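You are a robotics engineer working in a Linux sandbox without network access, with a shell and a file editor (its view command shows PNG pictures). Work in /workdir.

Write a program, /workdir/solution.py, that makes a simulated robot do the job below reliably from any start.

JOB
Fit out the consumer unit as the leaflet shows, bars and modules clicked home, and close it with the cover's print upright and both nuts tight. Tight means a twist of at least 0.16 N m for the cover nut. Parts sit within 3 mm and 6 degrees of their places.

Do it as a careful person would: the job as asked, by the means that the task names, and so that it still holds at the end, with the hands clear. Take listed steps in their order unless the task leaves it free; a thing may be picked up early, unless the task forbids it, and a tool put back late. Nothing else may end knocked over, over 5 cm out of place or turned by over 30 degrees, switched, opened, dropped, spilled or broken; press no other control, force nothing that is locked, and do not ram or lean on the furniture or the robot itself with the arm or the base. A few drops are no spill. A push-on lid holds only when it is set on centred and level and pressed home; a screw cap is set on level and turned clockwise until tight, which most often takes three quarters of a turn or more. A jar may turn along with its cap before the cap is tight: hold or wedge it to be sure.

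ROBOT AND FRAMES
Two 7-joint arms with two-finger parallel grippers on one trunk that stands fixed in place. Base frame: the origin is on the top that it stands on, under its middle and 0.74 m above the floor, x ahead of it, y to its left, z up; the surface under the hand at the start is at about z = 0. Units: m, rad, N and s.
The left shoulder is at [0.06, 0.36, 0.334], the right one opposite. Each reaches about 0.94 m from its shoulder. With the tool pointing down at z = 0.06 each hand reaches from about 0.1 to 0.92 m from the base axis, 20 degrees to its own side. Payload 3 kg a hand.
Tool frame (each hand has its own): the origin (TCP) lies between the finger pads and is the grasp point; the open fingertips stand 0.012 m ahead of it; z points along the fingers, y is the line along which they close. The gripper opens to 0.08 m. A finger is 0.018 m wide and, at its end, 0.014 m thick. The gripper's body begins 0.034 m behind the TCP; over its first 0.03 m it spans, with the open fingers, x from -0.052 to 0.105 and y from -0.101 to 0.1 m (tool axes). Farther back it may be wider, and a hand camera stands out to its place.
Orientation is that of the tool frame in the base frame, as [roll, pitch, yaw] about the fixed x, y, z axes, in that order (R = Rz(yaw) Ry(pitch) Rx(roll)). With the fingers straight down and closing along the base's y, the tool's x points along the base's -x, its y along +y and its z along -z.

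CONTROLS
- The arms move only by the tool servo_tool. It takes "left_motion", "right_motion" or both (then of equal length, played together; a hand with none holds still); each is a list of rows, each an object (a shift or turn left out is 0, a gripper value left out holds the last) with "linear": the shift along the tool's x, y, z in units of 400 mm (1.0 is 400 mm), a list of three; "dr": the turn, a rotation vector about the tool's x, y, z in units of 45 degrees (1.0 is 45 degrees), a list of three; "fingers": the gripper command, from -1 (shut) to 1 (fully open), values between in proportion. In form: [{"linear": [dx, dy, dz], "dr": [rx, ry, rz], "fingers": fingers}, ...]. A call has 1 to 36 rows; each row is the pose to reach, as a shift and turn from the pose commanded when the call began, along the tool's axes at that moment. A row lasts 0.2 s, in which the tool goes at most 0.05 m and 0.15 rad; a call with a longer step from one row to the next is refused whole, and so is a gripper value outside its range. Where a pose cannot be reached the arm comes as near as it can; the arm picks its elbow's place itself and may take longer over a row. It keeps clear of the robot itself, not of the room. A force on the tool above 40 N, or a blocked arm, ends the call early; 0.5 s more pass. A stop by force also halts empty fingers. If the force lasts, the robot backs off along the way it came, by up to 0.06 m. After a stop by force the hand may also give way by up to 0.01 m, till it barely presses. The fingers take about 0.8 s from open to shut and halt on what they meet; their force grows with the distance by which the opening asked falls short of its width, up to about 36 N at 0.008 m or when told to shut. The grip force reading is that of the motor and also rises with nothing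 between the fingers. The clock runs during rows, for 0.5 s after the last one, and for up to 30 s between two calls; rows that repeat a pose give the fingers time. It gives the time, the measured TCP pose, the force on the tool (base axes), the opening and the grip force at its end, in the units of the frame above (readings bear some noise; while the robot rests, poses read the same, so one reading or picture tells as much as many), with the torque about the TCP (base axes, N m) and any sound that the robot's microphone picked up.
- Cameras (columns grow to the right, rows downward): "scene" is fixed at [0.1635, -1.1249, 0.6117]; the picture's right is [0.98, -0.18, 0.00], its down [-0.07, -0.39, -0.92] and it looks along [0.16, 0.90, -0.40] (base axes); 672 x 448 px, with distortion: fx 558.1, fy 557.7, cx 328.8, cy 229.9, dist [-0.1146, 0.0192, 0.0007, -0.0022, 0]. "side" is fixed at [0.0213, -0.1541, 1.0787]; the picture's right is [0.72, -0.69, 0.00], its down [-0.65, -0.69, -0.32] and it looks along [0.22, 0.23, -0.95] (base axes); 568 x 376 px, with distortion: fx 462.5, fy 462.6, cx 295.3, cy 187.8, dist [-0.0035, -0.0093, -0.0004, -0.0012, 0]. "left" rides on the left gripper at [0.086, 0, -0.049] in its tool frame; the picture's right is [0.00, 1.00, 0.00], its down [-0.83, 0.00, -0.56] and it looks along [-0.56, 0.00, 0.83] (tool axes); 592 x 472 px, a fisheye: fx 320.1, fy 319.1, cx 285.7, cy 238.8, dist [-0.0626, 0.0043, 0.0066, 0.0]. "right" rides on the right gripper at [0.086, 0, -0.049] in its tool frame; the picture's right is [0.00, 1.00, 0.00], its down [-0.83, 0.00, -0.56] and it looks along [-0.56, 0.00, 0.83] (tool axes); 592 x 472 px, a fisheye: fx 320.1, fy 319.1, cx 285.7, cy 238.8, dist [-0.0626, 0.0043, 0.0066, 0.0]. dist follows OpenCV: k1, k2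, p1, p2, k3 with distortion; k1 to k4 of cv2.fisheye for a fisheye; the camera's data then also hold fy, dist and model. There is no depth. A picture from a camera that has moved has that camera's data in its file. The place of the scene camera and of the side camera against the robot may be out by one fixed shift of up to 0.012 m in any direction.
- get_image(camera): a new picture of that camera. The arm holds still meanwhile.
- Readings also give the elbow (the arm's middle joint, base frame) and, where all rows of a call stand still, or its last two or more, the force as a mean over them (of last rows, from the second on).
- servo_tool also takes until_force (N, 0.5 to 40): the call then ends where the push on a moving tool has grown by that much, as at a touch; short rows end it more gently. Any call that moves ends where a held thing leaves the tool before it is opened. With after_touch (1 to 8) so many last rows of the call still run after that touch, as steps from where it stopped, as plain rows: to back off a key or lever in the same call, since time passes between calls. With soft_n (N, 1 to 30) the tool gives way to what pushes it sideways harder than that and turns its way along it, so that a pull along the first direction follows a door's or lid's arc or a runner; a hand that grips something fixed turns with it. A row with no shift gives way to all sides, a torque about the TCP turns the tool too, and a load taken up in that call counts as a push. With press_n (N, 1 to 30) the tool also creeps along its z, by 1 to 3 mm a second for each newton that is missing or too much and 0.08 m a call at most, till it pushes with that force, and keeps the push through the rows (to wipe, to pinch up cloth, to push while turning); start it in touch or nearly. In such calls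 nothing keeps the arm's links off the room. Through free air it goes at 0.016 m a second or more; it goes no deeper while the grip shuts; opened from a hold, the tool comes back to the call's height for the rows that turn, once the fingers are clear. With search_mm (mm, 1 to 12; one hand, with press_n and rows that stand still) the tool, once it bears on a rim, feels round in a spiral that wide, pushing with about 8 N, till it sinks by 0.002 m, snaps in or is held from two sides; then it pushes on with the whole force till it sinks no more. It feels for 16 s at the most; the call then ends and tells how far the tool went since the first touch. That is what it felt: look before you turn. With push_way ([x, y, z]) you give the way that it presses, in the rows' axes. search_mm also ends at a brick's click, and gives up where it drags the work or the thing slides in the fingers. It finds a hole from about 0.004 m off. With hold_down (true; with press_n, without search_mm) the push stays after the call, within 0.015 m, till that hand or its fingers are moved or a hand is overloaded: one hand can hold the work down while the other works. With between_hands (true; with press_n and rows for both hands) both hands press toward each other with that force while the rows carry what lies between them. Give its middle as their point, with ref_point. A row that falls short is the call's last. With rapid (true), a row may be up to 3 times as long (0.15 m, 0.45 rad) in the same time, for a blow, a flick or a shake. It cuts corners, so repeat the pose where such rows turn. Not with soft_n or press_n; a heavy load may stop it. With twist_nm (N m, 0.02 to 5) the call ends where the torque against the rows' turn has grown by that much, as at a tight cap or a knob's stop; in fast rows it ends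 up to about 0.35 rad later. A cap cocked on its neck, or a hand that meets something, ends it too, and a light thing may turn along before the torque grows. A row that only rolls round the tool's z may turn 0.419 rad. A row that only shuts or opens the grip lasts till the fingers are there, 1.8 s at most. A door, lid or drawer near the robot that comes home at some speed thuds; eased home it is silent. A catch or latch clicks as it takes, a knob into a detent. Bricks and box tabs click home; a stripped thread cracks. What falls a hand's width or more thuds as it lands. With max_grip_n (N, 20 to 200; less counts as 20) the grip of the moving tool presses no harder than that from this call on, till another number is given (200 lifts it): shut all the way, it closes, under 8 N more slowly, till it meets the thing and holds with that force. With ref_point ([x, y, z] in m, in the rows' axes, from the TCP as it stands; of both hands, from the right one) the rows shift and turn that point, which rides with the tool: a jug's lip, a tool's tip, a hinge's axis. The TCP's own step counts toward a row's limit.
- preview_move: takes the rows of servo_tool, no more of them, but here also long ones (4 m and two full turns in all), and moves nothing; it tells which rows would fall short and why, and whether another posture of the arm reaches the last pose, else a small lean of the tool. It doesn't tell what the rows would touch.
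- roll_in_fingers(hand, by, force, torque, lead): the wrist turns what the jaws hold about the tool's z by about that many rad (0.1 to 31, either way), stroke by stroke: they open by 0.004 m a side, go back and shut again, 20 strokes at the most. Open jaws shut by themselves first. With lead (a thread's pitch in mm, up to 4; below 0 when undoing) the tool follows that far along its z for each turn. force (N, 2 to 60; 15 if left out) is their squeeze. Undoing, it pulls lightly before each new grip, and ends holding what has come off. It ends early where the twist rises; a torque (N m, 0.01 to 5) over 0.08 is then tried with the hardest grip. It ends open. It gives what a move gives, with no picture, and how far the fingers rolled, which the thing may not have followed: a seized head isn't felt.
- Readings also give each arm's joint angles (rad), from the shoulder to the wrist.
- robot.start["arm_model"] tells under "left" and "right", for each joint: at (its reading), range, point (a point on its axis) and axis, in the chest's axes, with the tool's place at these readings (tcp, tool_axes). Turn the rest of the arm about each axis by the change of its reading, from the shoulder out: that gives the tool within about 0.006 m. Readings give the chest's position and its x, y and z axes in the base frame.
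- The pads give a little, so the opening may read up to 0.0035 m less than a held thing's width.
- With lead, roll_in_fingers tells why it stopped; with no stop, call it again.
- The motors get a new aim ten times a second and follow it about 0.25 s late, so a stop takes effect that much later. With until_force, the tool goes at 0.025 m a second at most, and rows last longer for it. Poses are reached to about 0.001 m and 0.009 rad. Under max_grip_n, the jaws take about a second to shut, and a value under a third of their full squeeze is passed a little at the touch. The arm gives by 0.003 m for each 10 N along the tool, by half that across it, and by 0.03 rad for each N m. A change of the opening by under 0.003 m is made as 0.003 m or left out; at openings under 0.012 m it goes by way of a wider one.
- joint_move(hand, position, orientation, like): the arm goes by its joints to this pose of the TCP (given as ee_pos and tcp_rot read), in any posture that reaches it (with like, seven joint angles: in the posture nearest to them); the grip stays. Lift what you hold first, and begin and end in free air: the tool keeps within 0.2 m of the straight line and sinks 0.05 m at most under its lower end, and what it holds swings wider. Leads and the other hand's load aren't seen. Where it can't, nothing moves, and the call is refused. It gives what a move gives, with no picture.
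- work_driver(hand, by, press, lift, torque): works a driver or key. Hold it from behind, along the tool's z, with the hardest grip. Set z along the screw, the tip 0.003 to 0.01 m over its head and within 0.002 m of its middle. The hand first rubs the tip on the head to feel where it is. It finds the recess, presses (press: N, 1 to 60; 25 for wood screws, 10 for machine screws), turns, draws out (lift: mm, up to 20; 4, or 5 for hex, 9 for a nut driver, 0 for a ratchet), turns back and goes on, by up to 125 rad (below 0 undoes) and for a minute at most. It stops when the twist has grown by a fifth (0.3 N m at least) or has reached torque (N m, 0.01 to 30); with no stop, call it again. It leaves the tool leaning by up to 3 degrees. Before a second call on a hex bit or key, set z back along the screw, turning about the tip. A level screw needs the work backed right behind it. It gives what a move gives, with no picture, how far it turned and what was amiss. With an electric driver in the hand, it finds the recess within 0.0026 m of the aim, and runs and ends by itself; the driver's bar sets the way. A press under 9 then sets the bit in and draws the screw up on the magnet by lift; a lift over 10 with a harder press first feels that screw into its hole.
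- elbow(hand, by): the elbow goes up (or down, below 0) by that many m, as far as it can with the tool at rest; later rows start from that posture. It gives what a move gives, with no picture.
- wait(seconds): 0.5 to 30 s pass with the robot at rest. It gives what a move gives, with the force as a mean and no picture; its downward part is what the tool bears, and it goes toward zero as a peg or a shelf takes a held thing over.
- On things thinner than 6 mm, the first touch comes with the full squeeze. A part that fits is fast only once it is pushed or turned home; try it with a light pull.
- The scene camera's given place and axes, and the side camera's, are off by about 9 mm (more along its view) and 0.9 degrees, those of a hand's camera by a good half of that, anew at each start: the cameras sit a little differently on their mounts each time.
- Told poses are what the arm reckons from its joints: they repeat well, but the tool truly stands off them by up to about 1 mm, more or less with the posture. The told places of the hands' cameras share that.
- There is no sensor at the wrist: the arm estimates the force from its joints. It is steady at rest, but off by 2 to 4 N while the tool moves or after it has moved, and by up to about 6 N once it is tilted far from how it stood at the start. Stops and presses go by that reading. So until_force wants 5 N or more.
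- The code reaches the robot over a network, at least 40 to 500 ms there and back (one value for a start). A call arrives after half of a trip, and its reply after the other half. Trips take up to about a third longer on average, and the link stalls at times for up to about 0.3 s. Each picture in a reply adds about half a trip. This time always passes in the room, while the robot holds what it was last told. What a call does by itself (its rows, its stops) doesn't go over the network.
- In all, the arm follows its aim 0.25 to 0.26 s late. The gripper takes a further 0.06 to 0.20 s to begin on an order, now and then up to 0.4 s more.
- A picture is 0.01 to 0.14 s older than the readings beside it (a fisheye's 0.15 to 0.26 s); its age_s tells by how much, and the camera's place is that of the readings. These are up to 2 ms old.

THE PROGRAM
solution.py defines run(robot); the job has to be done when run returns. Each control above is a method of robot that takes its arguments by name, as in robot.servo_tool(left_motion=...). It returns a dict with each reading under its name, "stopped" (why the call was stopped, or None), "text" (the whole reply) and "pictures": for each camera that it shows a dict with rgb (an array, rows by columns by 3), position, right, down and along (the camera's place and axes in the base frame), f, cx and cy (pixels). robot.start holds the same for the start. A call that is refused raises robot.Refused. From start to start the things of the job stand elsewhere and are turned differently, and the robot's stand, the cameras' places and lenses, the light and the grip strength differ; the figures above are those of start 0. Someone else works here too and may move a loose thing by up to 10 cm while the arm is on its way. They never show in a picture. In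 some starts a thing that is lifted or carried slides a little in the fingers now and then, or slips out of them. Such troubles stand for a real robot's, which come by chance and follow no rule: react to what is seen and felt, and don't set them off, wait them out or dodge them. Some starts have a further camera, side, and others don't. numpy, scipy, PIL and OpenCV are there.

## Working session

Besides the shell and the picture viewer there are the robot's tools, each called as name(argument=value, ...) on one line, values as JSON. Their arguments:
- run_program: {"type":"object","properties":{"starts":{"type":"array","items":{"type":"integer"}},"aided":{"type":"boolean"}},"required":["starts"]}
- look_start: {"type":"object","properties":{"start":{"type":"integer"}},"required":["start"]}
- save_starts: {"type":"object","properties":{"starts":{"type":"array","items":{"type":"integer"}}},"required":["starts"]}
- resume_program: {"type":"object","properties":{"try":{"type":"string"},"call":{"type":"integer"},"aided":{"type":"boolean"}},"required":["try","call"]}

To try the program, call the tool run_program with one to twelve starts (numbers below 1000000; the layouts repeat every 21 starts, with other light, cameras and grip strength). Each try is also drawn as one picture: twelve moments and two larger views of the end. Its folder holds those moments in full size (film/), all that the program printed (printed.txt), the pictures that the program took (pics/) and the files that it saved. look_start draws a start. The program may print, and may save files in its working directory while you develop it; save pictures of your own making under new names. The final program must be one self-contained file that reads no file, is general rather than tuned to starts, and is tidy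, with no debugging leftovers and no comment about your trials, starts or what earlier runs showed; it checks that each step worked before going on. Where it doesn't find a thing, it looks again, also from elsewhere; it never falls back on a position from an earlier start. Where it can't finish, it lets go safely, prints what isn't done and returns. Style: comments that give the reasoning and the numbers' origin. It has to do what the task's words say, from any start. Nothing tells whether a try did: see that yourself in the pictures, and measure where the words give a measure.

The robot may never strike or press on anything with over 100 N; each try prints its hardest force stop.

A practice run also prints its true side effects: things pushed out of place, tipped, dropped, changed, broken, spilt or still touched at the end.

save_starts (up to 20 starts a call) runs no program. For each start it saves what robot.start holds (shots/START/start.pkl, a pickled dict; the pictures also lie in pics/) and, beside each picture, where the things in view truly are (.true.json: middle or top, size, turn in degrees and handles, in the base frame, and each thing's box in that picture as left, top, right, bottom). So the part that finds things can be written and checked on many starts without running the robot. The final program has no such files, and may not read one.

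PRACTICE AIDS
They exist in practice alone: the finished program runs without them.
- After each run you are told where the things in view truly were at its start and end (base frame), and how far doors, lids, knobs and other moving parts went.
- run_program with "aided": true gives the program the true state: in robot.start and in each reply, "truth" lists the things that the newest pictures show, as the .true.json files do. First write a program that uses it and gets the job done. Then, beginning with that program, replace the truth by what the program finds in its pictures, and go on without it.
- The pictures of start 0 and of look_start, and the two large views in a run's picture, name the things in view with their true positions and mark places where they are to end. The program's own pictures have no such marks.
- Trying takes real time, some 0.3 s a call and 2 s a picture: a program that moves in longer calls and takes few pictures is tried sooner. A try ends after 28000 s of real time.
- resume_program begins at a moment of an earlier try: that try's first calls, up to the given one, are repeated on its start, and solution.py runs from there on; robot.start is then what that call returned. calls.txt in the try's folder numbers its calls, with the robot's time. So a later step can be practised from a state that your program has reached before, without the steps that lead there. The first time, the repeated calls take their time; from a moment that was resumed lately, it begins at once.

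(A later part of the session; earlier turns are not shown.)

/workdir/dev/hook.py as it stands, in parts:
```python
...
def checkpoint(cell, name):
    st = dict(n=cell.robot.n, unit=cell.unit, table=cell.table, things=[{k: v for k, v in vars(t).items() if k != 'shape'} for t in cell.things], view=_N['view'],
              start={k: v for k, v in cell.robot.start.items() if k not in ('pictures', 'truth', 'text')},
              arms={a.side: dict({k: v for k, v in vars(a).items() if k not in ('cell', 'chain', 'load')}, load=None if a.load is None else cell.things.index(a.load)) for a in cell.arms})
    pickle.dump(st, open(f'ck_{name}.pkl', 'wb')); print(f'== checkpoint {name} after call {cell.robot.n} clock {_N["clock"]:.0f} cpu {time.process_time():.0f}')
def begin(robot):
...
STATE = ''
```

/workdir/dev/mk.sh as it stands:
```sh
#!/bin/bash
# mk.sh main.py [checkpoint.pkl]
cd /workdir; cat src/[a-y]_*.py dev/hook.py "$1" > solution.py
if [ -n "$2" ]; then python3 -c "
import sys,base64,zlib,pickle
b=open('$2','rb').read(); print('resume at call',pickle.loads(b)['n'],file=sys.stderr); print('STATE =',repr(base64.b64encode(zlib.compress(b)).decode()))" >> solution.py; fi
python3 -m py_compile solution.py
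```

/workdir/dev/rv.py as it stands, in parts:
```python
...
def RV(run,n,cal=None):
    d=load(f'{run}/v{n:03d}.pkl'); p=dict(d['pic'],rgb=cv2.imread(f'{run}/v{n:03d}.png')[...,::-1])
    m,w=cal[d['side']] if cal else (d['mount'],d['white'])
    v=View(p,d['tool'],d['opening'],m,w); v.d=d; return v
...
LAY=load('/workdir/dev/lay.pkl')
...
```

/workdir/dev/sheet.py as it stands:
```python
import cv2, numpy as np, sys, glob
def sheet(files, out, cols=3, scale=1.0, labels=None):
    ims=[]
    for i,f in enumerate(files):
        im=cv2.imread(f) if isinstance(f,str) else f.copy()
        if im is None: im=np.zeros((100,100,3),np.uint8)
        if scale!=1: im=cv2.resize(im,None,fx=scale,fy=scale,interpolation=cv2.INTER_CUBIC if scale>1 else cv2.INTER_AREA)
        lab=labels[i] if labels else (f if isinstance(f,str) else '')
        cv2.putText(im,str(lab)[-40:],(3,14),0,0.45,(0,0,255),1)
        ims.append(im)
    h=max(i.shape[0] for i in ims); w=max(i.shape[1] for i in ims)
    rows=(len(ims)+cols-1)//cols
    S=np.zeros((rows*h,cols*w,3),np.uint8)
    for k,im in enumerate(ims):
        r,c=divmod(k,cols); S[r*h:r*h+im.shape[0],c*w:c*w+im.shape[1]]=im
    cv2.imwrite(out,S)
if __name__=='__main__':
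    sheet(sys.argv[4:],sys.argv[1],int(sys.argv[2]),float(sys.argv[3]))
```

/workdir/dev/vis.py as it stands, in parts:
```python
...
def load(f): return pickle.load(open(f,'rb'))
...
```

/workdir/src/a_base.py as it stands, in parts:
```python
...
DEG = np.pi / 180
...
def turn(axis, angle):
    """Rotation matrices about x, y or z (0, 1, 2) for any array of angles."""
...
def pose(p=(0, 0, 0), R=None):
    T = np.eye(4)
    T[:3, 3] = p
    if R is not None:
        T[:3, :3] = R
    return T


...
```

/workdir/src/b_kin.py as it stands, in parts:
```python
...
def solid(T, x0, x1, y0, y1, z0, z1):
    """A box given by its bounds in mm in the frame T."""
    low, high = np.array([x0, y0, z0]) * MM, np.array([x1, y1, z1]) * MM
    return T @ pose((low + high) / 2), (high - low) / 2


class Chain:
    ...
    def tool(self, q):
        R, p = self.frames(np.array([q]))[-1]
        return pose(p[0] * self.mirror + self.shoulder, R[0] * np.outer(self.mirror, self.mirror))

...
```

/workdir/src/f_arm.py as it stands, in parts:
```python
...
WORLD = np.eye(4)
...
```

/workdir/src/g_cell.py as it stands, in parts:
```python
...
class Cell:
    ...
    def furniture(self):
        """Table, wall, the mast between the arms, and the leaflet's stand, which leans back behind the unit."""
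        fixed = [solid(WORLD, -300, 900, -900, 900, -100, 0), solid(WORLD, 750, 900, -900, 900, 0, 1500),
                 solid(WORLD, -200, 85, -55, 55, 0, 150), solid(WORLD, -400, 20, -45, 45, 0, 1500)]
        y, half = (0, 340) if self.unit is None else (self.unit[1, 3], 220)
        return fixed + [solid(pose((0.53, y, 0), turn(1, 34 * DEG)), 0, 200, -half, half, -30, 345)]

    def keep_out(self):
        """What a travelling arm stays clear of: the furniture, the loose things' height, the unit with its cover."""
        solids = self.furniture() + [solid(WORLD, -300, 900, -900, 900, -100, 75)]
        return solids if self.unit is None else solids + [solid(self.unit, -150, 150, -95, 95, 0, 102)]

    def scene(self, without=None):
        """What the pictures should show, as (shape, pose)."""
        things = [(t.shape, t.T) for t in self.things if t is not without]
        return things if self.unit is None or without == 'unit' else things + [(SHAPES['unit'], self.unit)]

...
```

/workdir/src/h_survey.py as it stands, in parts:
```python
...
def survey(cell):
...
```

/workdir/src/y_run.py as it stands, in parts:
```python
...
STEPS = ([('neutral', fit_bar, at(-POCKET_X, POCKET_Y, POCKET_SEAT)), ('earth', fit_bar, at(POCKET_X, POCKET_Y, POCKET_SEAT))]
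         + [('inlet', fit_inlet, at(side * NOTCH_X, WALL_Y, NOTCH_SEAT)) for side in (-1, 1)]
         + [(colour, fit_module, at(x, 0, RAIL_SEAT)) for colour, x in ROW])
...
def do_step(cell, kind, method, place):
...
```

```bash
cd /workdir; ls shots | tr '\n' ' '; ls shots/0 shots/0/pics; cat > dev/t30.py <<'E'
import cv2, numpy as np, glob
ims=[]
for s in range(20):
    f=glob.glob(f'shots/{s}/pics/*scene.png')[0]
    im=cv2.imread(f); im=cv2.resize(im,(448,299),interpolation=cv2.INTER_AREA); cv2.putText(im,str(s),(5,20),0,0.7,(0,0,255),2); ims.append(im)
cv2.imwrite('view/m.png',np.vstack([np.hstack(ims[i*4:i*4+4]) for i in range(5)]))
E
python3 dev/t30.py
```

```text
0 1 10 11 12 13 14 15 16 17 18 19 2 3 4 5 6 7 8 9 shots/0:
pics
start.pkl

shots/0/pics:
000_left.json
000_left.png
000_left.true.json
000_right.json
000_right.png
000_right.true.json
000_scene.json
000_scene.png
000_scene.true.json
000_side.json
000_side.png
000_side.true.json
```

View /workdir/view/m.png

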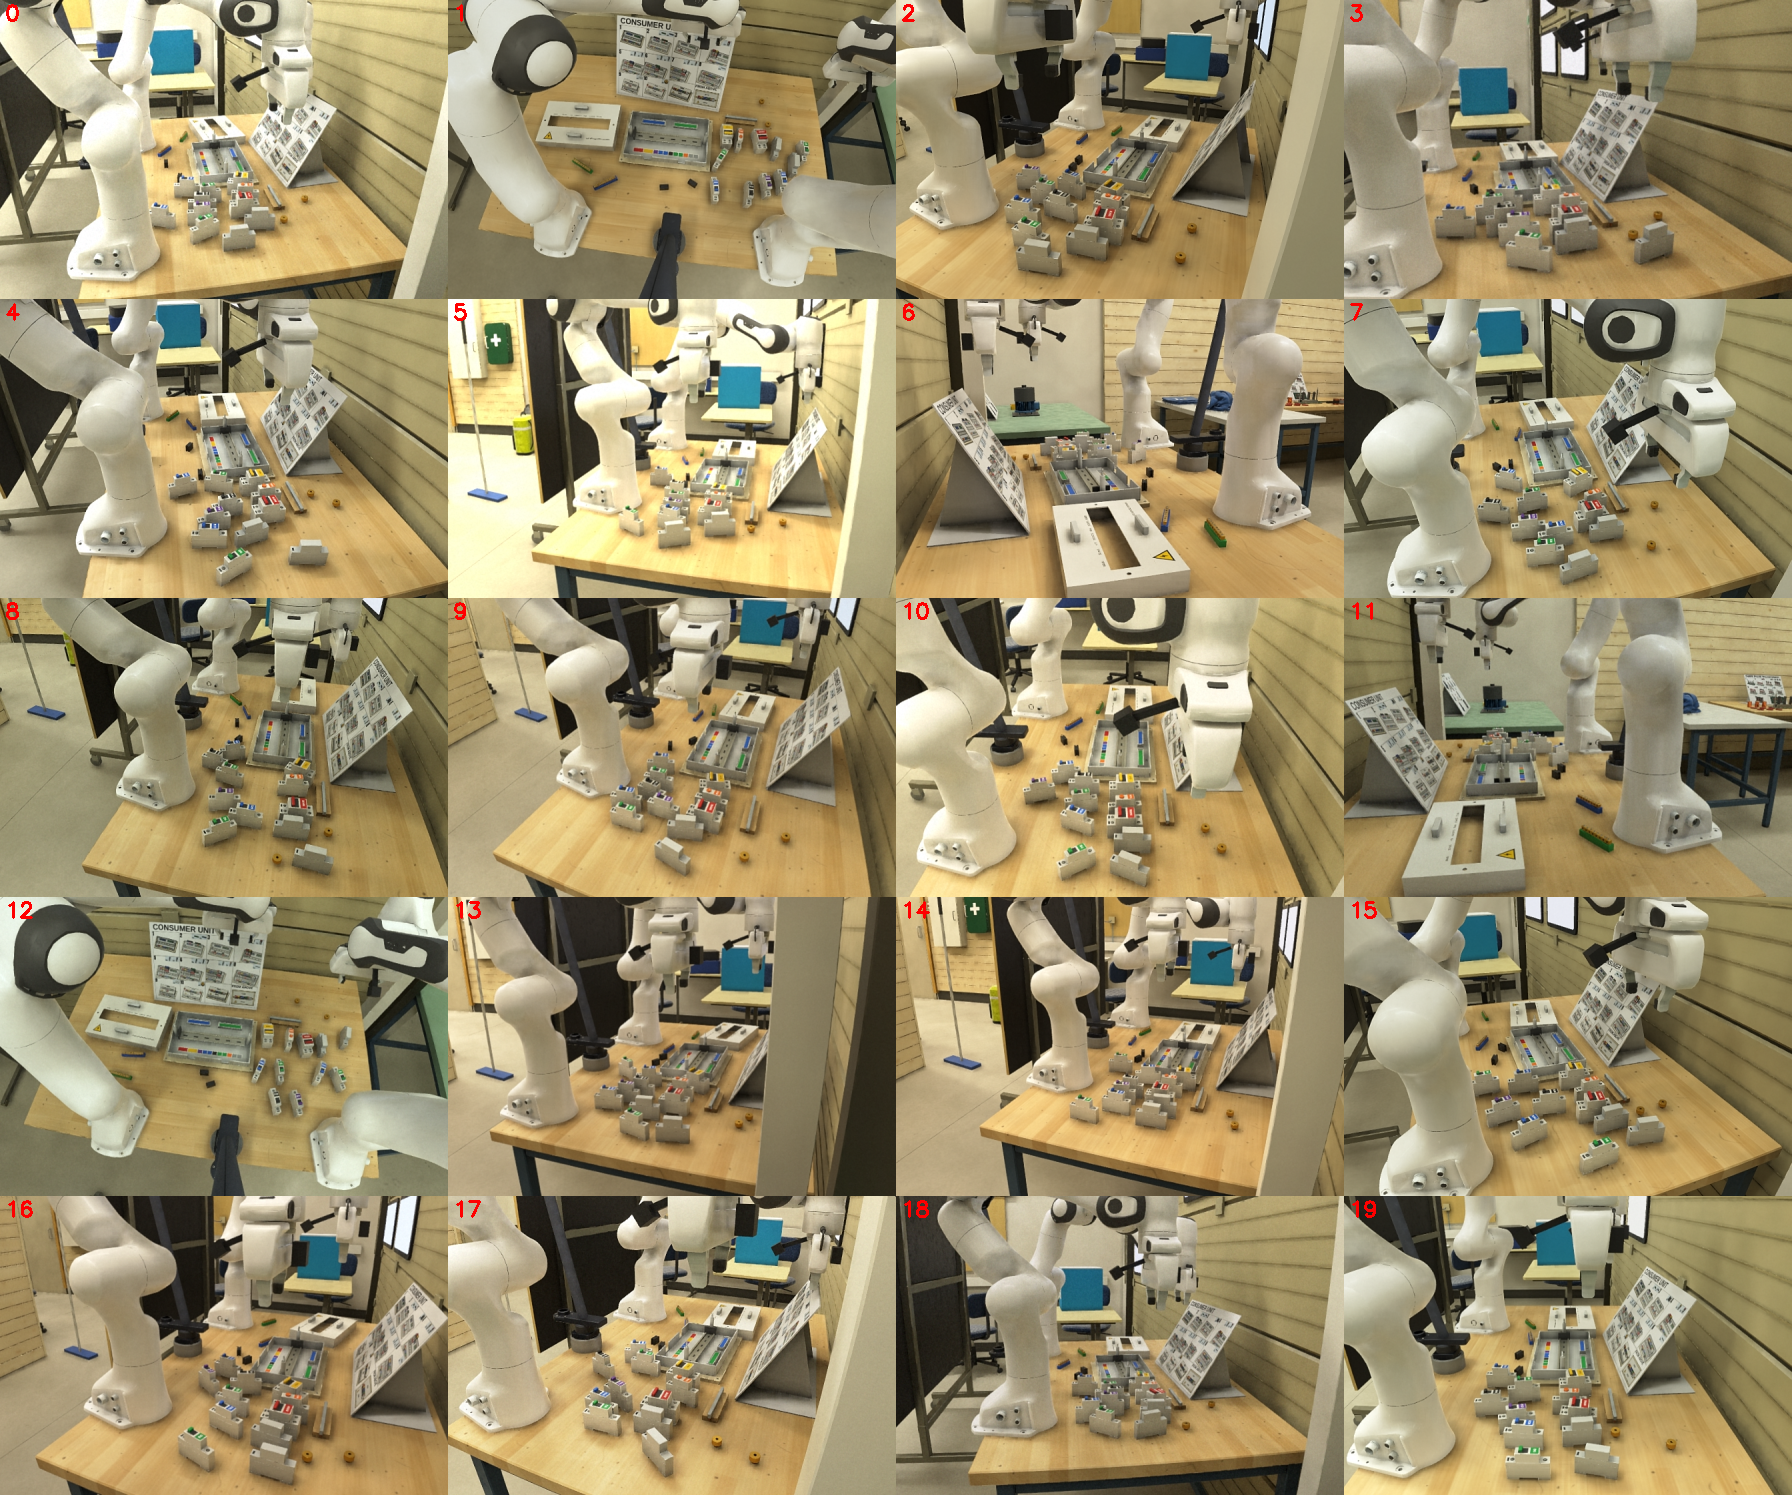

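```bash
cd /workdir; cat > dev/t31.py <<'E'
import cv2, numpy as np, json
A=[];b=[]
for s,px in ((2,(591,150)),(5,(630,226)),(13,(477,200)),(14,(558,200)),(17,(630,201)),(18,(639,201))):
    c=json.load(open(f'shots/{s}/pics/000_scene.json')); t=json.load(open(f'shots/{s}/pics/000_scene.true.json'))
    tt=t if isinstance(t,list) else t.get('things',t)
    u=[x for x in tt if 'unit' in x['name'] or 'base' in x['name']][0]
    K=np.array([[c['f'],0,c['cx']],[0,c['fy'],c['cy']],[0,0,1]])
    xy=cv2.undistortPoints(np.array([[px]],float),K,np.array(c['dist']))[0,0]
    d=np.array(c['right'])*xy[0]+np.array(c['down'])*xy[1]+np.array(c['along'])
    uy=[v for k,v in u.items() if k in('middle','top','centre')][0]
    p=np.array(c['position'])-[0,uy[1],0]
    print(s,u['name'],uy,p.round(3),(d[:2]/np.linalg.norm(d[:2])).round(3))
    n=np.array([-d[1],d[0]]);n/=np.linalg.norm(n);A.append(n);b.append(n@p[:2])
x=np.linalg.lstsq(np.array(A),np.array(b),rcond=None)[0];print(x,np.array(A)@x-b)
E
python3 dev/t31.py; cat dev/rv.py; grep -o '"name": "[^"]*"' shots/1/pics/000_scene.true.json | tr '\n' ' '
```

```text
2 consumer unit cover [0.39, 0.339, 0.028] [ 0.61  -1.201  0.443] [0.156 0.988]
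5 consumer unit cover [0.378, 0.26, 0.028] [ 0.504 -1.649  0.495] [0.256 0.967]
13 consumer unit cover [0.419, 0.482, 0.028] [ 0.688 -1.622  0.498] [-0.055  0.998]
14 consumer unit cover [0.382, 0.215, 0.028] [ 0.602 -1.567  0.544] [0.053 0.999]
17 consumer unit cover [0.404, 0.41, 0.028] [ 0.62  -1.207  0.46 ] [0.237 0.972]
18 consumer unit cover [0.432, 0.371, 0.028] [ 0.163 -1.669  0.451] [0.6 0.8]
[ 0.64884661 -1.03419869] [-0.01193739  0.01747274  0.00660616 -0.01868499  0.01314234 -0.0072596 ]
exec(open("/workdir/dev/vis.py").read())
def RV(run,n,cal=None):
    d=load(f'{run}/v{n:03d}.pkl'); p=dict(d['pic'],rgb=cv2.imread(f'{run}/v{n:03d}.png')[...,::-1])
    m,w=cal[d['side']] if cal else (d['mount'],d['white'])
    v=View(p,d['tool'],d['opening'],m,w); v.d=d; return v
def R(k): return sorted(glob.glob(f'/workdir/runs/{k:03d}_*'))[0]
class FakeRobot:
    start=load('/workdir/shots/0/start.pkl')
def fake_cell(unit):
    c=Cell(FakeRobot()); c.unit=unit; return c
LAY=load('/workdir/dev/lay.pkl')
SURV={0:'runs/010_start0',**{s:f'runs/011_start{s}' for s in (1,3,4,5,6,7,8,9,10,12,17)}}
def survey_views(s):
    cal=load(SURV[s]+'/cal.pkl'); return cal['unit'],[RV(SURV[s],n,cal) for n in list(range(6,12))+list(range(17,23))]
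"name": "cable inlet" "name": "cable inlet" "name": "comb busbar" "name": "consumer unit cover" "name": "neutral bar" "name": "earth bar" "name": "red main switch" "name": "yellow trip switch" "name": "purple marked breaker" "name": "blue marked breaker" "name": "blue marked breaker" "name": "black marked breaker" "name": "green marked breaker" "name": "green marked breaker" "name": "stair timer module" "name": "blank module" 
```

```bash
cd /workdir; cat > dev/t31.py <<'E'
exec(open('dev/rv.py').read())
import json
print(type(LAY), list(LAY[0].keys()) if isinstance(LAY[0],dict) else LAY[0][0])
A=[];b=[]
for s,px in ((2,(591,150)),(5,(630,226)),(13,(477,200)),(14,(558,200)),(17,(630,201)),(18,(639,201))):
    c=json.load(open(f'shots/{s}/pics/000_scene.json'))
    K=np.array([[c['f'],0,c['cx']],[0,c['fy'],c['cy']],[0,0,1]])
    xy=cv2.undistortPoints(np.array([[px]],float),K,np.array(c['dist']))[0,0]
    d=np.array(c['right'])*xy[0]+np.array(c['down'])*xy[1]+np.array(c['along'])
    U=LAY[s]['unit'] if isinstance(LAY[s],dict) else LAY[s][0]
    uy=U[1,3] if np.ndim(U)==2 else U
    p=np.array(c['position'])-[0,uy,0]
    print(s,uy,p.round(3),(d[:2]/np.linalg.norm(d[:2])).round(3))
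    n=np.array([-d[1],d[0]]);n/=np.linalg.norm(n);A.append(n);b.append(n@p[:2])
x=np.linalg.lstsq(np.array(A),np.array(b),rcond=None)[0];print(x,np.array(A)@x-b)
E
python3 dev/t31.py 2>&1 | cut -c1-400; cat dev/vis.py | head -60; cat dev/t16.py
```

```text
<class 'dict'> {'name': 'cable inlet', 'centre': [0.166, 0.137, 0.012], 'size': [0.031, 0.014, 0.024], 'yaw': -92.0, 'tilt': 0, 'foot_top_z': [0.0, 0.024]}
Traceback (most recent call last):
  File "/workdir/dev/t31.py", line 12, in <module>
    p=np.array(c['position'])-[0,uy,0]
      ~~~~~~~~~~~~~~~~~~~~~~~^~~~~~~~~
TypeError: unsupported operand type(s) for -: 'float' and 'dict'
import sys,pickle,glob,time; sys.path.insert(0,'/workdir/dev')
import os
for f in sorted(glob.glob('/workdir/src/[a-y]_*.py')): exec(compile(open(f).read(),f,'exec'))
from sheet import sheet
def debug(*a): pass
def _fmt(T): return ''
np.set_printoptions(precision=4,suppress=True,linewidth=200)
def load(f): return pickle.load(open(f,'rb'))
def overlay(v,shape,T,others=[],S=3,crop=True,pad=25,px=None):
    e=Edges(v,shape,T,others); off,tr=e.offsets(T,2) if len(e.points) else ([],[])
    uv=v.project(apply(T,e.points)) if len(e.points) else v.project(T[None,:3,3])
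    lo=np.maximum(uv.min(0)-pad,0).astype(int) if crop else np.zeros(2,int); hi=np.minimum(uv.max(0)+pad,[592,472]).astype(int) if crop else np.array([592,472])
    if px: S=px/max(hi-lo)
    im=cv2.resize(v.rgb[lo[1]:hi[1],lo[0]:hi[0],::-1].astype(np.uint8),None,fx=S,fy=S,interpolation=cv2.INTER_CUBIC)
    for p,o,t in zip(uv,off,tr):
        c=(0,255,0) if t>0.3 and abs(o)<0.6 else (0,200,255) if t>0.3 else (255,0,255)
        cv2.circle(im,tuple((((p-lo+0.5)*S-0.5)*16).astype(int)),20,c,-1,cv2.LINE_AA,4)
    return im
def render(v,scene,k=2):
    u,w=np.meshgrid(np.arange(0,592,k),np.arange(0,472,k)); px=np.c_[u.ravel(),w.ravel()].astype(float)
    d,p,c=trace(scene+[v.hand,(TABLE,np.eye(4))],v,v.rays(px))
    return p.reshape(u.shape),c.reshape(u.shape+(3,)),v.image[::k,::k]
NAMES={'inlet':'inlet','comb':'comb','cover':'cover','neutral':'neutral','earth':'earth','stair':'orange'}
def kind_of(n):
    for k,v in NAMES.items():
        if k in n: return v
    return n.split()[0]
def truth_parts(L): return [(kind_of(t['name']),flat(*t['centre'][:2],t['yaw']*DEG,0.005 if 'comb' in t['name'] else 0)) for t in L]
exec(open("dev/rv.py").read())
STEPS=[('neutral',(-60,62,25)),('earth',(60,62,25)),('inlet',(-60,-88.5,21)),('inlet',(60,-88.5,21))]+[(k,(x,0,22)) for k,x in ROW]
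for s in map(int,sys.argv[1:]):
    L=LAY[s]; uy=[t for t in L if 'comb' in t['name']][0]['centre'][1]+0.27; U=flat(0.36,uy,-np.pi/2)
    c=fake_cell(U); c.things=[Thing(k,T) for k,T in truth_parts(L)]; line=[]; t0=time.time()
    for k,p in STEPS:
        goal=U@pose(np.array(p)*MM); ts=[t for t in c.things if t.kind==k and not t.seated]
        if not ts: continue
        res=[(choose(c,t,t.T,goal),t) for t in ts]; tag=''
        if not any(r[0] for r in res): res=[(choose(c,t,t.T),t) for t in ts]; tag='*'
        ch,t=min(res,key=lambda r:r[0].cost if r[0] else 1e9)
        d=np.hypot(t.T[0,3]-0.06,abs(t.T[1,3])-0.36)
        line.append(f'{k[:3]}{tag}:'+(f'{ch.arm.side[0]}{ch.cost:.0f}/{ch.grasp.cost:.0f}' if ch else f'NONE({d:.3f})'))
        t.T=goal; t.seated=True
    print(s,' '.join(line),round(time.time()-t0),'s',flush=True)
```

```bash
cd /workdir; python3 - <<'E'
s=open('dev/t31.py').read()
s=s.replace("print(type(LAY)","#").replace("    U=LAY[s]['unit'] if isinstance(LAY[s],dict) else LAY[s][0]\n    uy=U[1,3] if np.ndim(U)==2 else U\n","    uy=[t for t in LAY[s] if 'comb' in t['name']][0]['centre'][1]+0.27\n")
s+="""
for s in range(20):
    uy=[t for t in LAY[s] if 'comb' in t['name']][0]['centre'][1]+0.27
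    P=np.array([t['centre'][:2] for t in LAY[s]])
    print(s,round(uy,3),P.min(0),P.max(0), round(P[:,1].min()-uy,3), round(P[:,1].max()-uy,3))
"""
open('dev/t31.py','w').write(s)
E
python3 dev/t31.py 2>&1 | cut -c1-200
```

```text
2 0.0 [ 0.61  -0.862  0.443] [0.156 0.988]
5 -0.09999999999999998 [ 0.504 -1.289  0.495] [0.256 0.967]
13 0.1 [ 0.688 -1.24   0.498] [-0.055  0.998]
14 -0.09999999999999998 [ 0.602 -1.252  0.544] [0.053 0.999]
17 0.1 [ 0.62  -0.897  0.46 ] [0.237 0.972]
18 0.0 [ 0.163 -1.298  0.451] [0.6 0.8]
[ 0.6535 -0.663 ] [-0.0115  0.0158  0.0026 -0.0203  0.0231 -0.0108]
0 0.1 [ 0.137 -0.321] [0.485 0.43 ] -0.421 0.33
1 0.05 [ 0.17  -0.444] [0.485 0.387] -0.494 0.337
2 0.0 [ 0.117 -0.428] [0.485 0.339] -0.428 0.339
3 0.05 [ 0.152 -0.398] [0.485 0.446] -0.448 0.396
4 -0.05 [ 0.169 -0.534] [0.485 0.313] -0.484 0.363
5 -0.1 [ 0.15  -0.538] [0.485 0.26 ] -0.438 0.36
6 0.1 [ 0.143 -0.366] [0.485 0.44 ] -0.466 0.34
7 0.05 [ 0.146 -0.397] [0.485 0.407] -0.447 0.357
8 -0.05 [ 0.139 -0.504] [0.485 0.335] -0.454 0.385
9 -0.1 [ 0.176 -0.505] [0.485 0.25 ] -0.405 0.35
10 0.05 [ 0.153 -0.419] [0.485 0.398] -0.469 0.348
11 0.0 [ 0.154 -0.497] [0.485 0.391] -0.497 0.391
12 0.1 [ 0.153 -0.358] [0.485 0.427] -0.458 0.327
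13 0.1 [ 0.155 -0.399] [0.485 0.482] -0.499 0.382
14 -0.1 [ 0.128 -0.57 ] [0.485 0.224] -0.47 0.324
15 0.05 [ 0.143 -0.449] [0.485 0.464] -0.499 0.414
16 0.0 [ 0.175 -0.48 ] [0.485 0.413] -0.48 0.413
17 0.1 [ 0.155 -0.343] [0.485 0.45 ] -0.443 0.35
18 0.0 [ 0.144 -0.452] [0.485 0.371] -0.452 0.371
19 0.05 [ 0.192 -0.438] [0.485 0.378] -0.488 0.328
```

```bash
cd /workdir; python3 - <<'E'
s=open('src/g_cell.py').read()
old=s[s.index('        """Table, wall, the mast'):s.index('    def keep_out')]
new='''        """Table, wall, the mast between the arms, the leaflet's stand, which leans back behind the unit, and the
        corners beyond the table's ends, where the room's posts stand. The unit is within 0.1 m of the middle."""
        fixed = [solid(WORLD, -300, 900, -900, 900, -100, 0), solid(WORLD, 750, 900, -900, 900, 0, 1500),
                 solid(WORLD, -200, 85, -55, 55, 0, 150), solid(WORLD, -400, 20, -45, 45, 0, 1500)]
        y, doubt = (0, 110) if self.unit is None else (self.unit[1, 3], 0)
        return fixed + [solid(pose((0.53, y, 0), turn(1, 34 * DEG)), 0, 200, -220 - doubt, 220 + doubt, -30, 345),
                        solid(pose((0, y, 0)), 590, 900, -1200, doubt - 610, 0, 1500),
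                        solid(pose((0, y, 0)), 590, 900, 610 - doubt, 1200, 0, 1500)]

'''
s=s.replace(old,new); open('src/g_cell.py','w').write(s)
s=open('dev/hook.py').read()
s=s.replace("_N = {","""_LOG = open('log.txt', 'w'); _print = print
def print(*a, **k): _print(*a, **k, file=_LOG, flush=True)
_N = {""",1)
open('dev/hook.py','w').write(s)
E
cat > dev/m2.py <<'E'
FIRST, LAST = 0, 99
def run(robot):
    global VERBOSE
    cell = begin(robot)
    try:
        if not STATE:
            survey(cell); checkpoint(cell, 'survey')
        VERBOSE = True
        for i, step in list(enumerate(STEPS))[FIRST:LAST]:
            print('STEP', i, step[0])
            do_step(cell, *step)
            checkpoint(cell, i)
    except Trouble as t:
        _print('gave up', t)
E
dev/mk.sh dev/m2.py
```

```text
(no output)
```

run_program(starts=[1,2], aided=true)

```text
start 1: the program ran to its end; ended at 640 s after 478 calls; force stops 8, the hardest at 46 N; side effects: cu inlet is still touched; picture: runs/021_start1/film.png
truly, at the start (base frame, m): cable inlet middle [0.179, 0.039, 0.012], turned -79.0 degrees; cable inlet middle [0.204, -0.055, 0.012], turned -119.0 degrees; comb busbar middle [0.485, -0.22, 0.015], turned -90.0 degrees; consumer unit cover middle [0.379, 0.387, 0.028], turned -88.0 degrees; neutral bar middle [0.17, 0.242, 0.011], turned -56.0 degrees; earth bar middle [0.221, 0.338, 0.011], turned -115.0 degrees; red main switch middle [0.393, -0.284, 0.037], turned -80.0 degrees; yellow trip switch middle [0.396, -0.162, 0.037], turned -87.0 degrees; purple marked breaker middle [0.22, -0.301, 0.037], turned -81.0 degrees; blue marked breaker middle [0.184, -0.128, 0.037], turned -83.0 degrees; blue marked breaker middle [0.239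, -0.354, 0.037], turned -84.0 degrees; black marked breaker middle [0.183, -0.242, 0.037], turned -92.0 degrees; green marked breaker middle [0.364, -0.444, 0.037], turned -91.0 degrees; green marked breaker middle [0.297, -0.143, 0.037], turned -117.0 degrees; stair timer module middle [0.385, -0.207, 0.035], turned -93.0 degrees; blank module middle [0.368, -0.344, 0.033], turned -98.0 degrees
truly, at the end (base frame, m): cable inlet middle [0.273, -0.01, 0.132], turned -90.0 degrees; cable inlet middle [0.271, 0.11, 0.033], turned 90.0 degrees; comb busbar middle [0.485, -0.22, 0.015], turned -90.0 degrees; consumer unit cover middle [0.379, 0.387, 0.028], turned -88.0 degrees; neutral bar middle [0.422, 0.11, 0.036], turned -90.0 degrees; earth bar middle [0.422, -0.01, 0.036], turned -90.0 degrees; red main switch middle [0.393, -0.284, 0.037], turned -80.0 degrees; yellow trip switch middle [0.396, -0.162, 0.037], turned -87.0 degrees; purple marked breaker middle [0.22, -0.301, 0.037], turned -81.0 degrees; blue marked breaker middle [0.184, -0.128, 0.037], turned -83.0 degrees; blue marked breaker middle [0.239, -0.354, 0.037], turned -84.0 degrees; black marked breaker middle [0.183, -0.242, 0.037], turned -92.0 degrees; green marked breaker middle [0.364, -0.444, 0.037], turned -91.0 degrees; green marked breaker middle [0.297, -0.143, 0.037], turned -117.0 degrees; stair timer module middle [0.385, -0.207, 0.035], turned -93.0 degrees; blank module middle [0.368, -0.344, 0.033], turned -98.0 degrees
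gave up the inlet could not be fitted

start 2: the program ran to its end; ended at 664 s after 477 calls; force stops 0; side effects: none; picture: runs/021_start2/film.png
truly, at the start (base frame, m): cable inlet middle [0.194, -0.015, 0.012], turned -90.0 degrees; cable inlet middle [0.201, -0.072, 0.012], turned -90.0 degrees; comb busbar middle [0.485, -0.27, 0.015], turned -90.0 degrees; consumer unit cover middle [0.39, 0.339, 0.028], turned -92.0 degrees; neutral bar middle [0.117, 0.173, 0.011], turned -86.0 degrees; earth bar middle [0.21, 0.306, 0.011], turned -92.0 degrees; red main switch middle [0.411, -0.343, 0.037], turned -80.0 degrees; yellow trip switch middle [0.386, -0.224, 0.037], turned -99.0 degrees; purple marked breaker middle [0.151, -0.215, 0.037], turned -76.0 degrees; blue marked breaker middle [0.264, -0.203, 0.037], turned -102.0 degrees; blue marked breaker middle [0.222, -0.361, 0.037], turned -85.0 degrees; black marked breaker middle [0.288, -0.307, 0.037], turned -93.0 degrees; green marked breaker middle [0.287, -0.428, 0.037], turned -93.0 degrees; green marked breaker middle [0.228, -0.269, 0.037], turned -91.0 degrees; stair timer module middle [0.403, -0.276, 0.035], turned -92.0 degrees; blank module middle [0.4, -0.403, 0.033], turned -86.0 degrees
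truly, at the end (base frame, m): cable inlet middle [0.271, -0.06, 0.033], turned -90.0 degrees; cable inlet middle [0.271, 0.06, 0.033], turned -90.0 degrees; comb busbar middle [0.485, -0.27, 0.015], turned -90.0 degrees; consumer unit cover middle [0.39, 0.339, 0.028], turned -92.0 degrees; neutral bar middle [0.422, 0.06, 0.036], turned -90.0 degrees; earth bar middle [0.422, -0.06, 0.036], turned -90.0 degrees; red main switch middle [0.36, 0.099, 0.059], turned -90.0 degrees; yellow trip switch middle [0.36, 0.063, 0.059], turned -90.0 degrees; purple marked breaker middle [0.36, 0.036, 0.059], turned -90.0 degrees; blue marked breaker middle [0.36, 0.018, 0.059], turned -90.0 degrees; blue marked breaker middle [0.36, 0.0, 0.059], turned -90.0 degrees; black marked breaker middle [0.288, -0.307, 0.037], turned -93.0 degrees; green marked breaker middle [0.287, -0.428, 0.037], turned -93.0 degrees; green marked breaker middle [0.228, -0.269, 0.037], turned -91.0 degrees; stair timer module middle [0.403, -0.276, 0.035], turned -92.0 degrees; blank module middle [0.4, -0.403, 0.033], turned -86.0 degrees
gave up the black could not be fitted
```

```bash
cd /workdir; grep -n "STEP\|==" runs/021_start1/log.txt | tail -12; sed -n '/STEP 3/,$p' runs/021_start1/log.txt | cut -c1-170 | head -70
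```

```text
1:== checkpoint survey after call 73 clock 118 cpu 77
2:STEP 0 neutral
18:== checkpoint 0 after call 105 clock 187 cpu 79
19:STEP 1 earth
42:== checkpoint 1 after call 182 clock 317 cpu 96
43:STEP 2 inlet
59:== checkpoint 2 after call 215 clock 360 cpu 99
60:STEP 3 inlet
STEP 3 inlet
   shift inlet ('left', 6) cost 28 [177.9  38.9  24. ] yaw 12.5 tilt 0.0 [200.  50.   0.] yaw -90.0 tilt 0.0 
   v39   sight inlet 0.98 -0.2 0.7 0.1 0 -0 -14
   [391] servo l 200.6 49.9 24.2 F 0 -1 1 w30.3  touch
   choice ('left', 1) cost 10 q [ 1.1 -0.2  0.   2.9  0.   0.4 -0.4] [200.  50.  24.] yaw 90.0 tilt 0.0 
   v40   sight inlet 0.97 0.2 0.5 0.0 -0 0 4
   v41   held inlet 0.79 -0.0 -0.1 -0.2 0 -0 -0
   slid inlet 0.98 -0.5 -0.1 -1.9 0 120 -0
   unit 0.92 -0.2 0.3 0.2 0 1 -1
   v42   held inlet 0.94 0.0 0.2 0.0 -0 0 0
   slid inlet 0.94 1.4 0.4 -0.2 -1 -70 1
   unit 0.98 -0.1 0.8 0.4 1 2 -1
   [420] servo l 272.3 -10.9 67.5 F -1 -1 1 w12.9  touch
   touch 0 0 1.2 0.8 24.2 3 1 -3
   [423] servo l 271.8 -8.3 66.9 F -1 -1 0 w12.9  touch
   touch 0 0.8 -1.3 0.1 23.6 -4 -1 6
   [426] servo l 271.0 -9.9 67.5 F 0 -1 0 w12.9  touch
   touch 0 -0.8 0.3 -0.5 24.2 5 -1 -3
   [428] servo l 271.5 -11.1 67.6 F 0 -1 0 w12.9  touch
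   touch 1.2 0 1.5 -0.2 24.3 -6 -1 -4
   [431] servo l 271.6 -8.1 66.4 F 0 -1 1 w12.9  touch
   touch -1.2 0 -1.5 0.1 23.1 3 -1 4
   [434] servo l 271.9 -10.3 67.6 F -1 -1 0 w12.9  touch
   touch 1.2 1.2 0.6 0.3 24.3 -1 3 -1
   [437] servo l 271.7 -8.6 67.1 F -1 -2 0 w12.9  touch
   touch -1.2 -1.2 -1.1 0.1 23.8 -1 3 -1
   [440] servo l 269.9 -10.6 67.7 F 0 -1 0 w12.9  touch
   touch 1.2 -1.2 1.1 -1.7 24.4 -1 -6 -1
   [441] servo l 271.8 -8.5 68.5 F -6 -3 0 w12.9  
   [443] servo l 271.5 -7.6 66.6 F -4 -1 -1 w12.9  touch
   touch -1.2 1.2 -2.1 -0.1 23.3 1 5 1
inlet: the inlet does not go in
   v43   held inlet 0.98 -0.0 0.0 -0.0 -0 0 0
   slid inlet 0.99 0.4 0.0 -0.0 -0 -9 0
   unit 0.93 -0.1 0.5 0.1 -0 1 -1
   v44   held inlet 0.99 0.0 -0.1 0.0 0 -0 -0
   slid inlet 0.99 0.2 -0.1 0.2 0 -10 -0
   unit 1.00 -0.0 0.3 0.4 -0 1 -1
   [458] servo l 271.6 -10.6 67.4 F -1 0 2 w12.9  touch
   touch 0 0 0.9 0.4 23.9 2 -2 -1
   [461] servo l 272.0 -9.6 68.0 F -1 -1 2 w12.9  the force on the tool passed its limit at 40 N (the readings are from 
   touch 0 0.8 -0.1 0.8 24.5 2 -4 -1
   [464] servo l 270.9 -9.6 67.3 F 0 -1 2 w12.9  touch
   touch 0 -0.8 -0.1 -0.3 23.8 2 -2 -3
   [467] servo l 270.4 -10.6 67.4 F 0 0 2 w12.9  touch
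   touch 1.2 0 0.9 -0.8 23.9 2 -2 -1
   [470] servo l 271.3 -9.2 67.2 F 0 -2 1 w12.9  touch
   touch -1.2 0 -0.7 0.0 23.7 -0 6 8
   [473] servo l 273.6 -10.6 67.4 F -1 -2 0 w12.9  touch
   touch 1.2 1.2 0.9 2.2 23.9 -6 -4 -2
   [476] servo l 270.6 -7.4 69.6 F 2 -1 2 w12.9  touch
   touch -1.2 -1.2 -2.3 -0.6 26.1 4 -2 -1
   [479] servo l 268.3 -12.0 67.6 F -1 -1 3 w12.9  touch
   touch 1.2 -1.2 2.1 -3.0 24.1 -0 6 -1
   [482] servo l 271.7 -8.7 67.2 F -6 -1 1 w12.9  touch
   touch -1.2 1.2 -1.0 0.4 23.7 -1 -1 -1
   [482] servo l 272.0 -8.6 68.9 F -5 -1 -1 w12.9  
inlet: the inlet does not go in
   v45   held inlet 0.98 -0.0 0.2 -0.1 -0 -0 0
   slid inlet 1.00 0.3 0.3 -0.1 -0 -11 1
   unit 0.96 -0.0 0.8 0.0 -0 2 -0
   v46   held inlet 0.97 0.0 0.1 0.1 -0 -0 0
   slid inlet 0.97 -0.1 0.1 0.2 -0 -2 0
   unit 0.99 -0.0 0.6 0.5 0 1 -1
   [497] servo l 271.6 -9.8 67.5 F 0 -2 1 w12.9  touch
   touch 0 0 0.2 0.4 23.9 2 -1 -1
   [500] servo l 271.5 -9.9 67.4 F -1 0 1 w12.9  touch
   touch 0 0.8 0.3 0.2 23.8 -0 -1 -1
   [503] servo l 270.9 -9.4 67.3 F -1 0 0 w12.9  touch
   touch 0 -0.8 -0.2 -0.3 23.7 2 -1 -1
```

```bash
cd /workdir; sed -n '/STEP 4/,$p' runs/021_start2/log.txt | cut -c1-150 | head -190
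```

```text
STEP 4 red
   choice ('right', 0) cost 14 q [ 0.  -0.2 -0.   2.9 -0.   0.5 -1.7] [ 410.6 -343.1   59.2] yaw -80.1 tilt 0.0 
   v42   sight red 0.94 0.2 0.3 0.0 0 0 -0
   v43   held red 0.95 -0.2 0.2 -0.4 -1 -0 0
   slid red 0.95 -0.3 0.3 -0.5 -2 -5 -0
   unit 1.00 0.2 -0.1 -0.2 -0 -0 -1
   v44   held red 1.00 -0.1 -0.2 -0.4 -0 -1 0
   slid red 1.00 -0.1 -0.2 -0.5 -1 -6 -0
   unit 1.00 -0.2 -0.0 0.1 -0 -0 -1
   [374] servo r 360.0 96.7 82.1 F 0 0 -1 w44.9  touch
   touch 2.5 0 2.4 -0.1 1.2 -4 1 3
   [377] servo r 360.1 98.3 82.4 F 0 -1 -2 w44.9  touch
   beside 1.1 0.1 1.5 -2 -4 -1
   [380] servo r 360.3 98.6 82.0 F -1 -1 8 w44.9  
   [380] servo r 360.3 98.6 81.9 F 0 -2 12 w44.9  
   [381] servo r 360.2 98.9 81.9 F -1 -4 17 w44.9  
   [382] servo r 360.4 98.7 81.8 F -2 -3 18 w44.9  
   [383] servo r 360.0 99.0 80.7 F -1 -3 22 w44.9 snap 
   pressed True 0.1 0.1 -0.2 -0 1 -1
== checkpoint 4 after call 265 clock 386 cpu 95
STEP 5 yellow
   choice ('right', 0) cost 12 q [ 0.4 -0.2  0.   2.9  0.   0.5 -1. ] [ 385.6 -224.5   59.3] yaw -99.3 tilt 0.0 
   v45   sight yellow 0.96 -0.1 0.5 0.0 0 0 3
   v46   held yellow 0.90 -0.1 0.3 0.2 0 -1 -0
   slid yellow 0.90 0.0 0.3 0.2 -0 -9 -1
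   unit 1.00 0.2 -0.0 -0.2 -0 0 0
   v47   held yellow 0.96 -0.0 -0.1 0.1 -0 -1 -0
   slid yellow 0.97 0.1 -0.1 0.1 -1 -7 0
   unit 1.00 0.0 -0.2 0.0 -1 -0 -0
   [412] servo r 360.1 61.3 83.4 F 0 0 0 w44.9  touch
   touch 2.5 0 1.7 0.3 1.6 2 4 1
   [415] servo r 360.1 62.3 83.5 F 0 0 -2 w44.9  touch
   beside 1.0 0.0 1.7 -3 -1 -1
   [417] servo r 360.1 62.5 83.0 F -1 -1 7 w44.9  
   [418] servo r 360.1 62.4 82.9 F 0 -1 9 w44.9  
   [419] servo r 360.3 62.3 82.8 F 0 0 13 w44.9  
   [420] servo r 359.9 63.2 81.6 F -2 1 16 w44.9 snap 
   pressed True 0.3 0.1 -0.2 1 -5 -1
== checkpoint 5 after call 298 clock 423 cpu 98
STEP 6 purple
   shift purple ('left', 5) cost 32 [ 150.9 -216.5   61.3] yaw 103.7 tilt 15.0 [175. 100.   0.] yaw -89.9 tilt 0.0 
   v48   sight purple 0.89 -0.4 0.2 -0.1 0 0 0
   [462] servo l 175.4 98.6 60.8 F -1 1 3 w44.9  touch
   choice ('right', 0) cost 24 q [ 0.7  0.3  0.6  2.3 -0.3  0.6 -0.1] [175.   97.   59.5] yaw -89.9 tilt 0.0 
   v49   sight purple 0.89 0.2 -0.1 -0.2 0 0 10
   v50   held purple 0.92 0.2 0.0 0.1 0 1 0
   slid purple 0.93 0.5 0.1 -0.2 -0 2 -0
   unit 0.99 0.2 0.2 -0.2 -1 0 -0
   v51   held purple 0.96 0.0 0.2 0.2 0 0 -0
   slid purple 0.94 0.3 0.3 0.2 1 -7 -0
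   unit 1.00 -0.1 -0.3 0.1 -2 -0 -0
   [508] servo r 360.4 31.5 82.5 F 0 0 1 w44.9  touch
   touch 2.5 0 2.2 0.5 0.7 2 -1 1
   [511] servo r 360.4 32.7 82.9 F 1 -1 0 w44.9  touch
   beside 1.1 0.5 1.1 2 -3 3
   [513] servo r 360.5 32.8 82.6 F 0 -2 8 w44.9  
   [514] servo r 360.7 32.8 82.5 F -2 -3 13 w44.9  
   [514] servo r 360.7 32.5 82.6 F -1 -4 18 w44.9  
   [515] servo r 360.1 33.7 81.6 F -2 -3 21 w44.9 snap 
   pressed True 0.2 0.2 -0.2 2 -4 1
== checkpoint 6 after call 362 clock 518 cpu 107
STEP 7 blue
   choice ('left', 1) cost 16 q [ 1.2  0.4  0.   2.   0.   0.7 -0.6] [ 263.4 -206.1   59.4] yaw 78.1 tilt 0.0 
   v52   sight blue 0.97 -0.2 -0.1 -0.2 -0 -0 0
   v53   held blue 1.00 -0.1 0.1 -0.2 0 0 0
   slid blue 1.00 -0.1 0.2 -0.3 1 0 0
   unit 1.00 -0.0 -0.3 0.1 0 0 -0
   v54   held blue 0.97 -0.0 0.2 -0.1 0 -0 0
   slid blue 0.98 0.8 0.1 -1.1 0 -36 0
   unit 0.99 0.4 0.0 -0.1 -0 -0 -1
   [555] servo l 359.9 12.4 82.1 F -2 -1 0 w44.9  touch
   touch 2.5 0 2.8 0.3 0.9 0 -2 2
   beside 1.3 0.1 2.1 1 -14 -2
   [559] servo l 359.6 14.2 82.2 F -3 0 6 w44.9  
   [560] servo l 359.8 14.0 82.2 F -3 0 6 w44.9  
   [560] servo l 359.9 14.1 82.1 F -4 0 10 w44.9  
   [561] servo l 359.7 13.8 82.0 F -2 1 15 w44.9  
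   [562] servo l 359.7 15.0 81.1 F -5 6 23 w44.9 snap 
   pressed True 1.2 -0.0 -0.1 -1 -19 0
== checkpoint 7 after call 398 clock 565 cpu 110
STEP 8 blue
   shift blue ('right', 78) cost 75 [ 221.7 -361.    57.8] yaw -174.6 tilt 45.0 [ 175. -100.    0.] yaw -89.9 tilt 0.0 
   v55   sight blue 0.99 -0.2 0.6 -0.0 -0 -0 -1
   [595] servo r 175.0 -99.5 57.5 F 1 1 3 w17.7  touch
   choice ('left', 1) cost 19 q [ 0.6  0.1  0.7  2.5 -0.2  0.6 -0.1] [ 175.  -103.    59.5] yaw 90.1 tilt 0.0 
   v56   sight blue 0.97 -0.7 0.3 -0.1 0 0 1
   v57   held blue 0.99 -0.1 0.2 -0.1 -0 0 0
   slid blue 1.00 -1.0 0.4 0.3 1 -3 0
   unit 1.00 0.1 0.0 -0.2 0 -0 -1
   v58   held blue 0.95 0.0 -0.1 0.1 0 -0 -0
   slid blue 0.97 -0.3 -0.1 0.1 -0 -23 0
   unit 0.99 0.5 0.1 -0.1 -0 1 -1
   touch 2.5 0 2.7 0.1 0.3 4 -3 -0
   [638] servo l 360.2 -4.1 83.0 F -1 0 2 w44.9  touch
   beside 1.1 0.6 1.7 6 -3 0
   [640] servo l 360.4 -4.4 82.8 F -2 0 5 w44.9  
   [641] servo l 360.3 -5.0 82.7 F -1 3 10 w44.9  
   [642] servo l 360.1 -3.0 81.6 F -5 9 16 w44.9 snap 
   pressed True 0.2 0.3 0.3 2 -6 2
== checkpoint 8 after call 453 clock 645 cpu 117
STEP 9 black
   choice ('left', 1) cost 25 q [ 0.8  0.8  0.5  1.5 -0.4  1.  -0.1] [ 287.8 -309.9   59.4] yaw 87.0 tilt 0.0 
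black: the left arm refuses to go on
   choice ('left', 1) cost 25 q [ 0.8  0.8  0.5  1.5 -0.4  1.  -0.1] [ 287.8 -309.9   59.4] yaw 87.0 tilt 0.0 
black: the left arm refuses to go on
   choice ('left', 1) cost 25 q [ 0.8  0.8  0.5  1.5 -0.4  1.  -0.1] [ 287.8 -309.9   59.4] yaw 87.0 tilt 0.0 
black: the left arm refuses to go on
   choice ('left', 1) cost 25 q [ 0.8  0.8  0.5  1.5 -0.4  1.  -0.1] [ 287.8 -309.9   59.4] yaw 87.0 tilt 0.0 
black: the left arm refuses to go on
   choice ('left', 1) cost 25 q [ 0.8  0.8  0.5  1.5 -0.4  1.  -0.1] [ 287.8 -309.9   59.4] yaw 87.0 tilt 0.0 
black: the left arm refuses to go on
   choice ('left', 1) cost 25 q [ 0.8  0.8  0.5  1.5 -0.4  1.  -0.1] [ 287.8 -309.9   59.4] yaw 87.0 tilt 0.0 
black: the left arm refuses to go on
```

```bash
cd /workdir; grep -i "refus" runs/021_start2/calls.txt | head -3 | cut -c1-400; tail -3 runs/021_start2/calls.txt | cut -c1-300; cat > dev/t32.py <<'E'
exec(open('dev/rv.py').read())
run='runs/021_start1'; ims=[]
for n in (40,41,42,43):
    v=RV(run,n); d=v.d
    tr=[t for t in d['truth'] if 'inlet' in t['name']]; print(n,[(t['centre'],t['yaw'],t['tilt']) for t in tr], v.tool[:3,3].round(4), (Rotation.from_matrix(v.tool[:3,:3]).as_euler('xyz')/DEG).round(1))
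    im=v.rgb[120:400,150:430,::-1].astype(np.uint8); ims.append(cv2.resize(im,None,fx=2.5,fy=2.5,interpolation=cv2.INTER_CUBIC))
cv2.imwrite('view/a.png',np.vstack([np.hstack(ims[:2]),np.hstack(ims[2:])]))
E
python3 dev/t32.py
```

```text
464 661.8 s wait
465 663.3 s wait
466 664.4 s wait
40 [([0.201, 0.05, 0.012], -90.0, 0), ([0.271, 0.11, 0.033], 90.0, 0)] [0.1999 0.0495 0.1291] [-179.9    0.2   89.8]
41 [([0.271, -0.01, 0.138], -90.0, 0), ([0.271, 0.11, 0.033], 90.0, 0)] [ 0.271  -0.0102  0.1497] [-179.9    0.2   89.8]
42 [([0.272, -0.011, 0.06], -90.0, 6), ([0.271, 0.11, 0.033], 90.0, 0)] [ 0.272  -0.0104  0.072 ] [179.8   6.7  89.8]
43 [([0.272, -0.011, 0.136], -90.0, 7), ([0.271, 0.11, 0.033], 90.0, 0)] [ 0.2714 -0.0103  0.1479] [179.8   7.   90. ]
```

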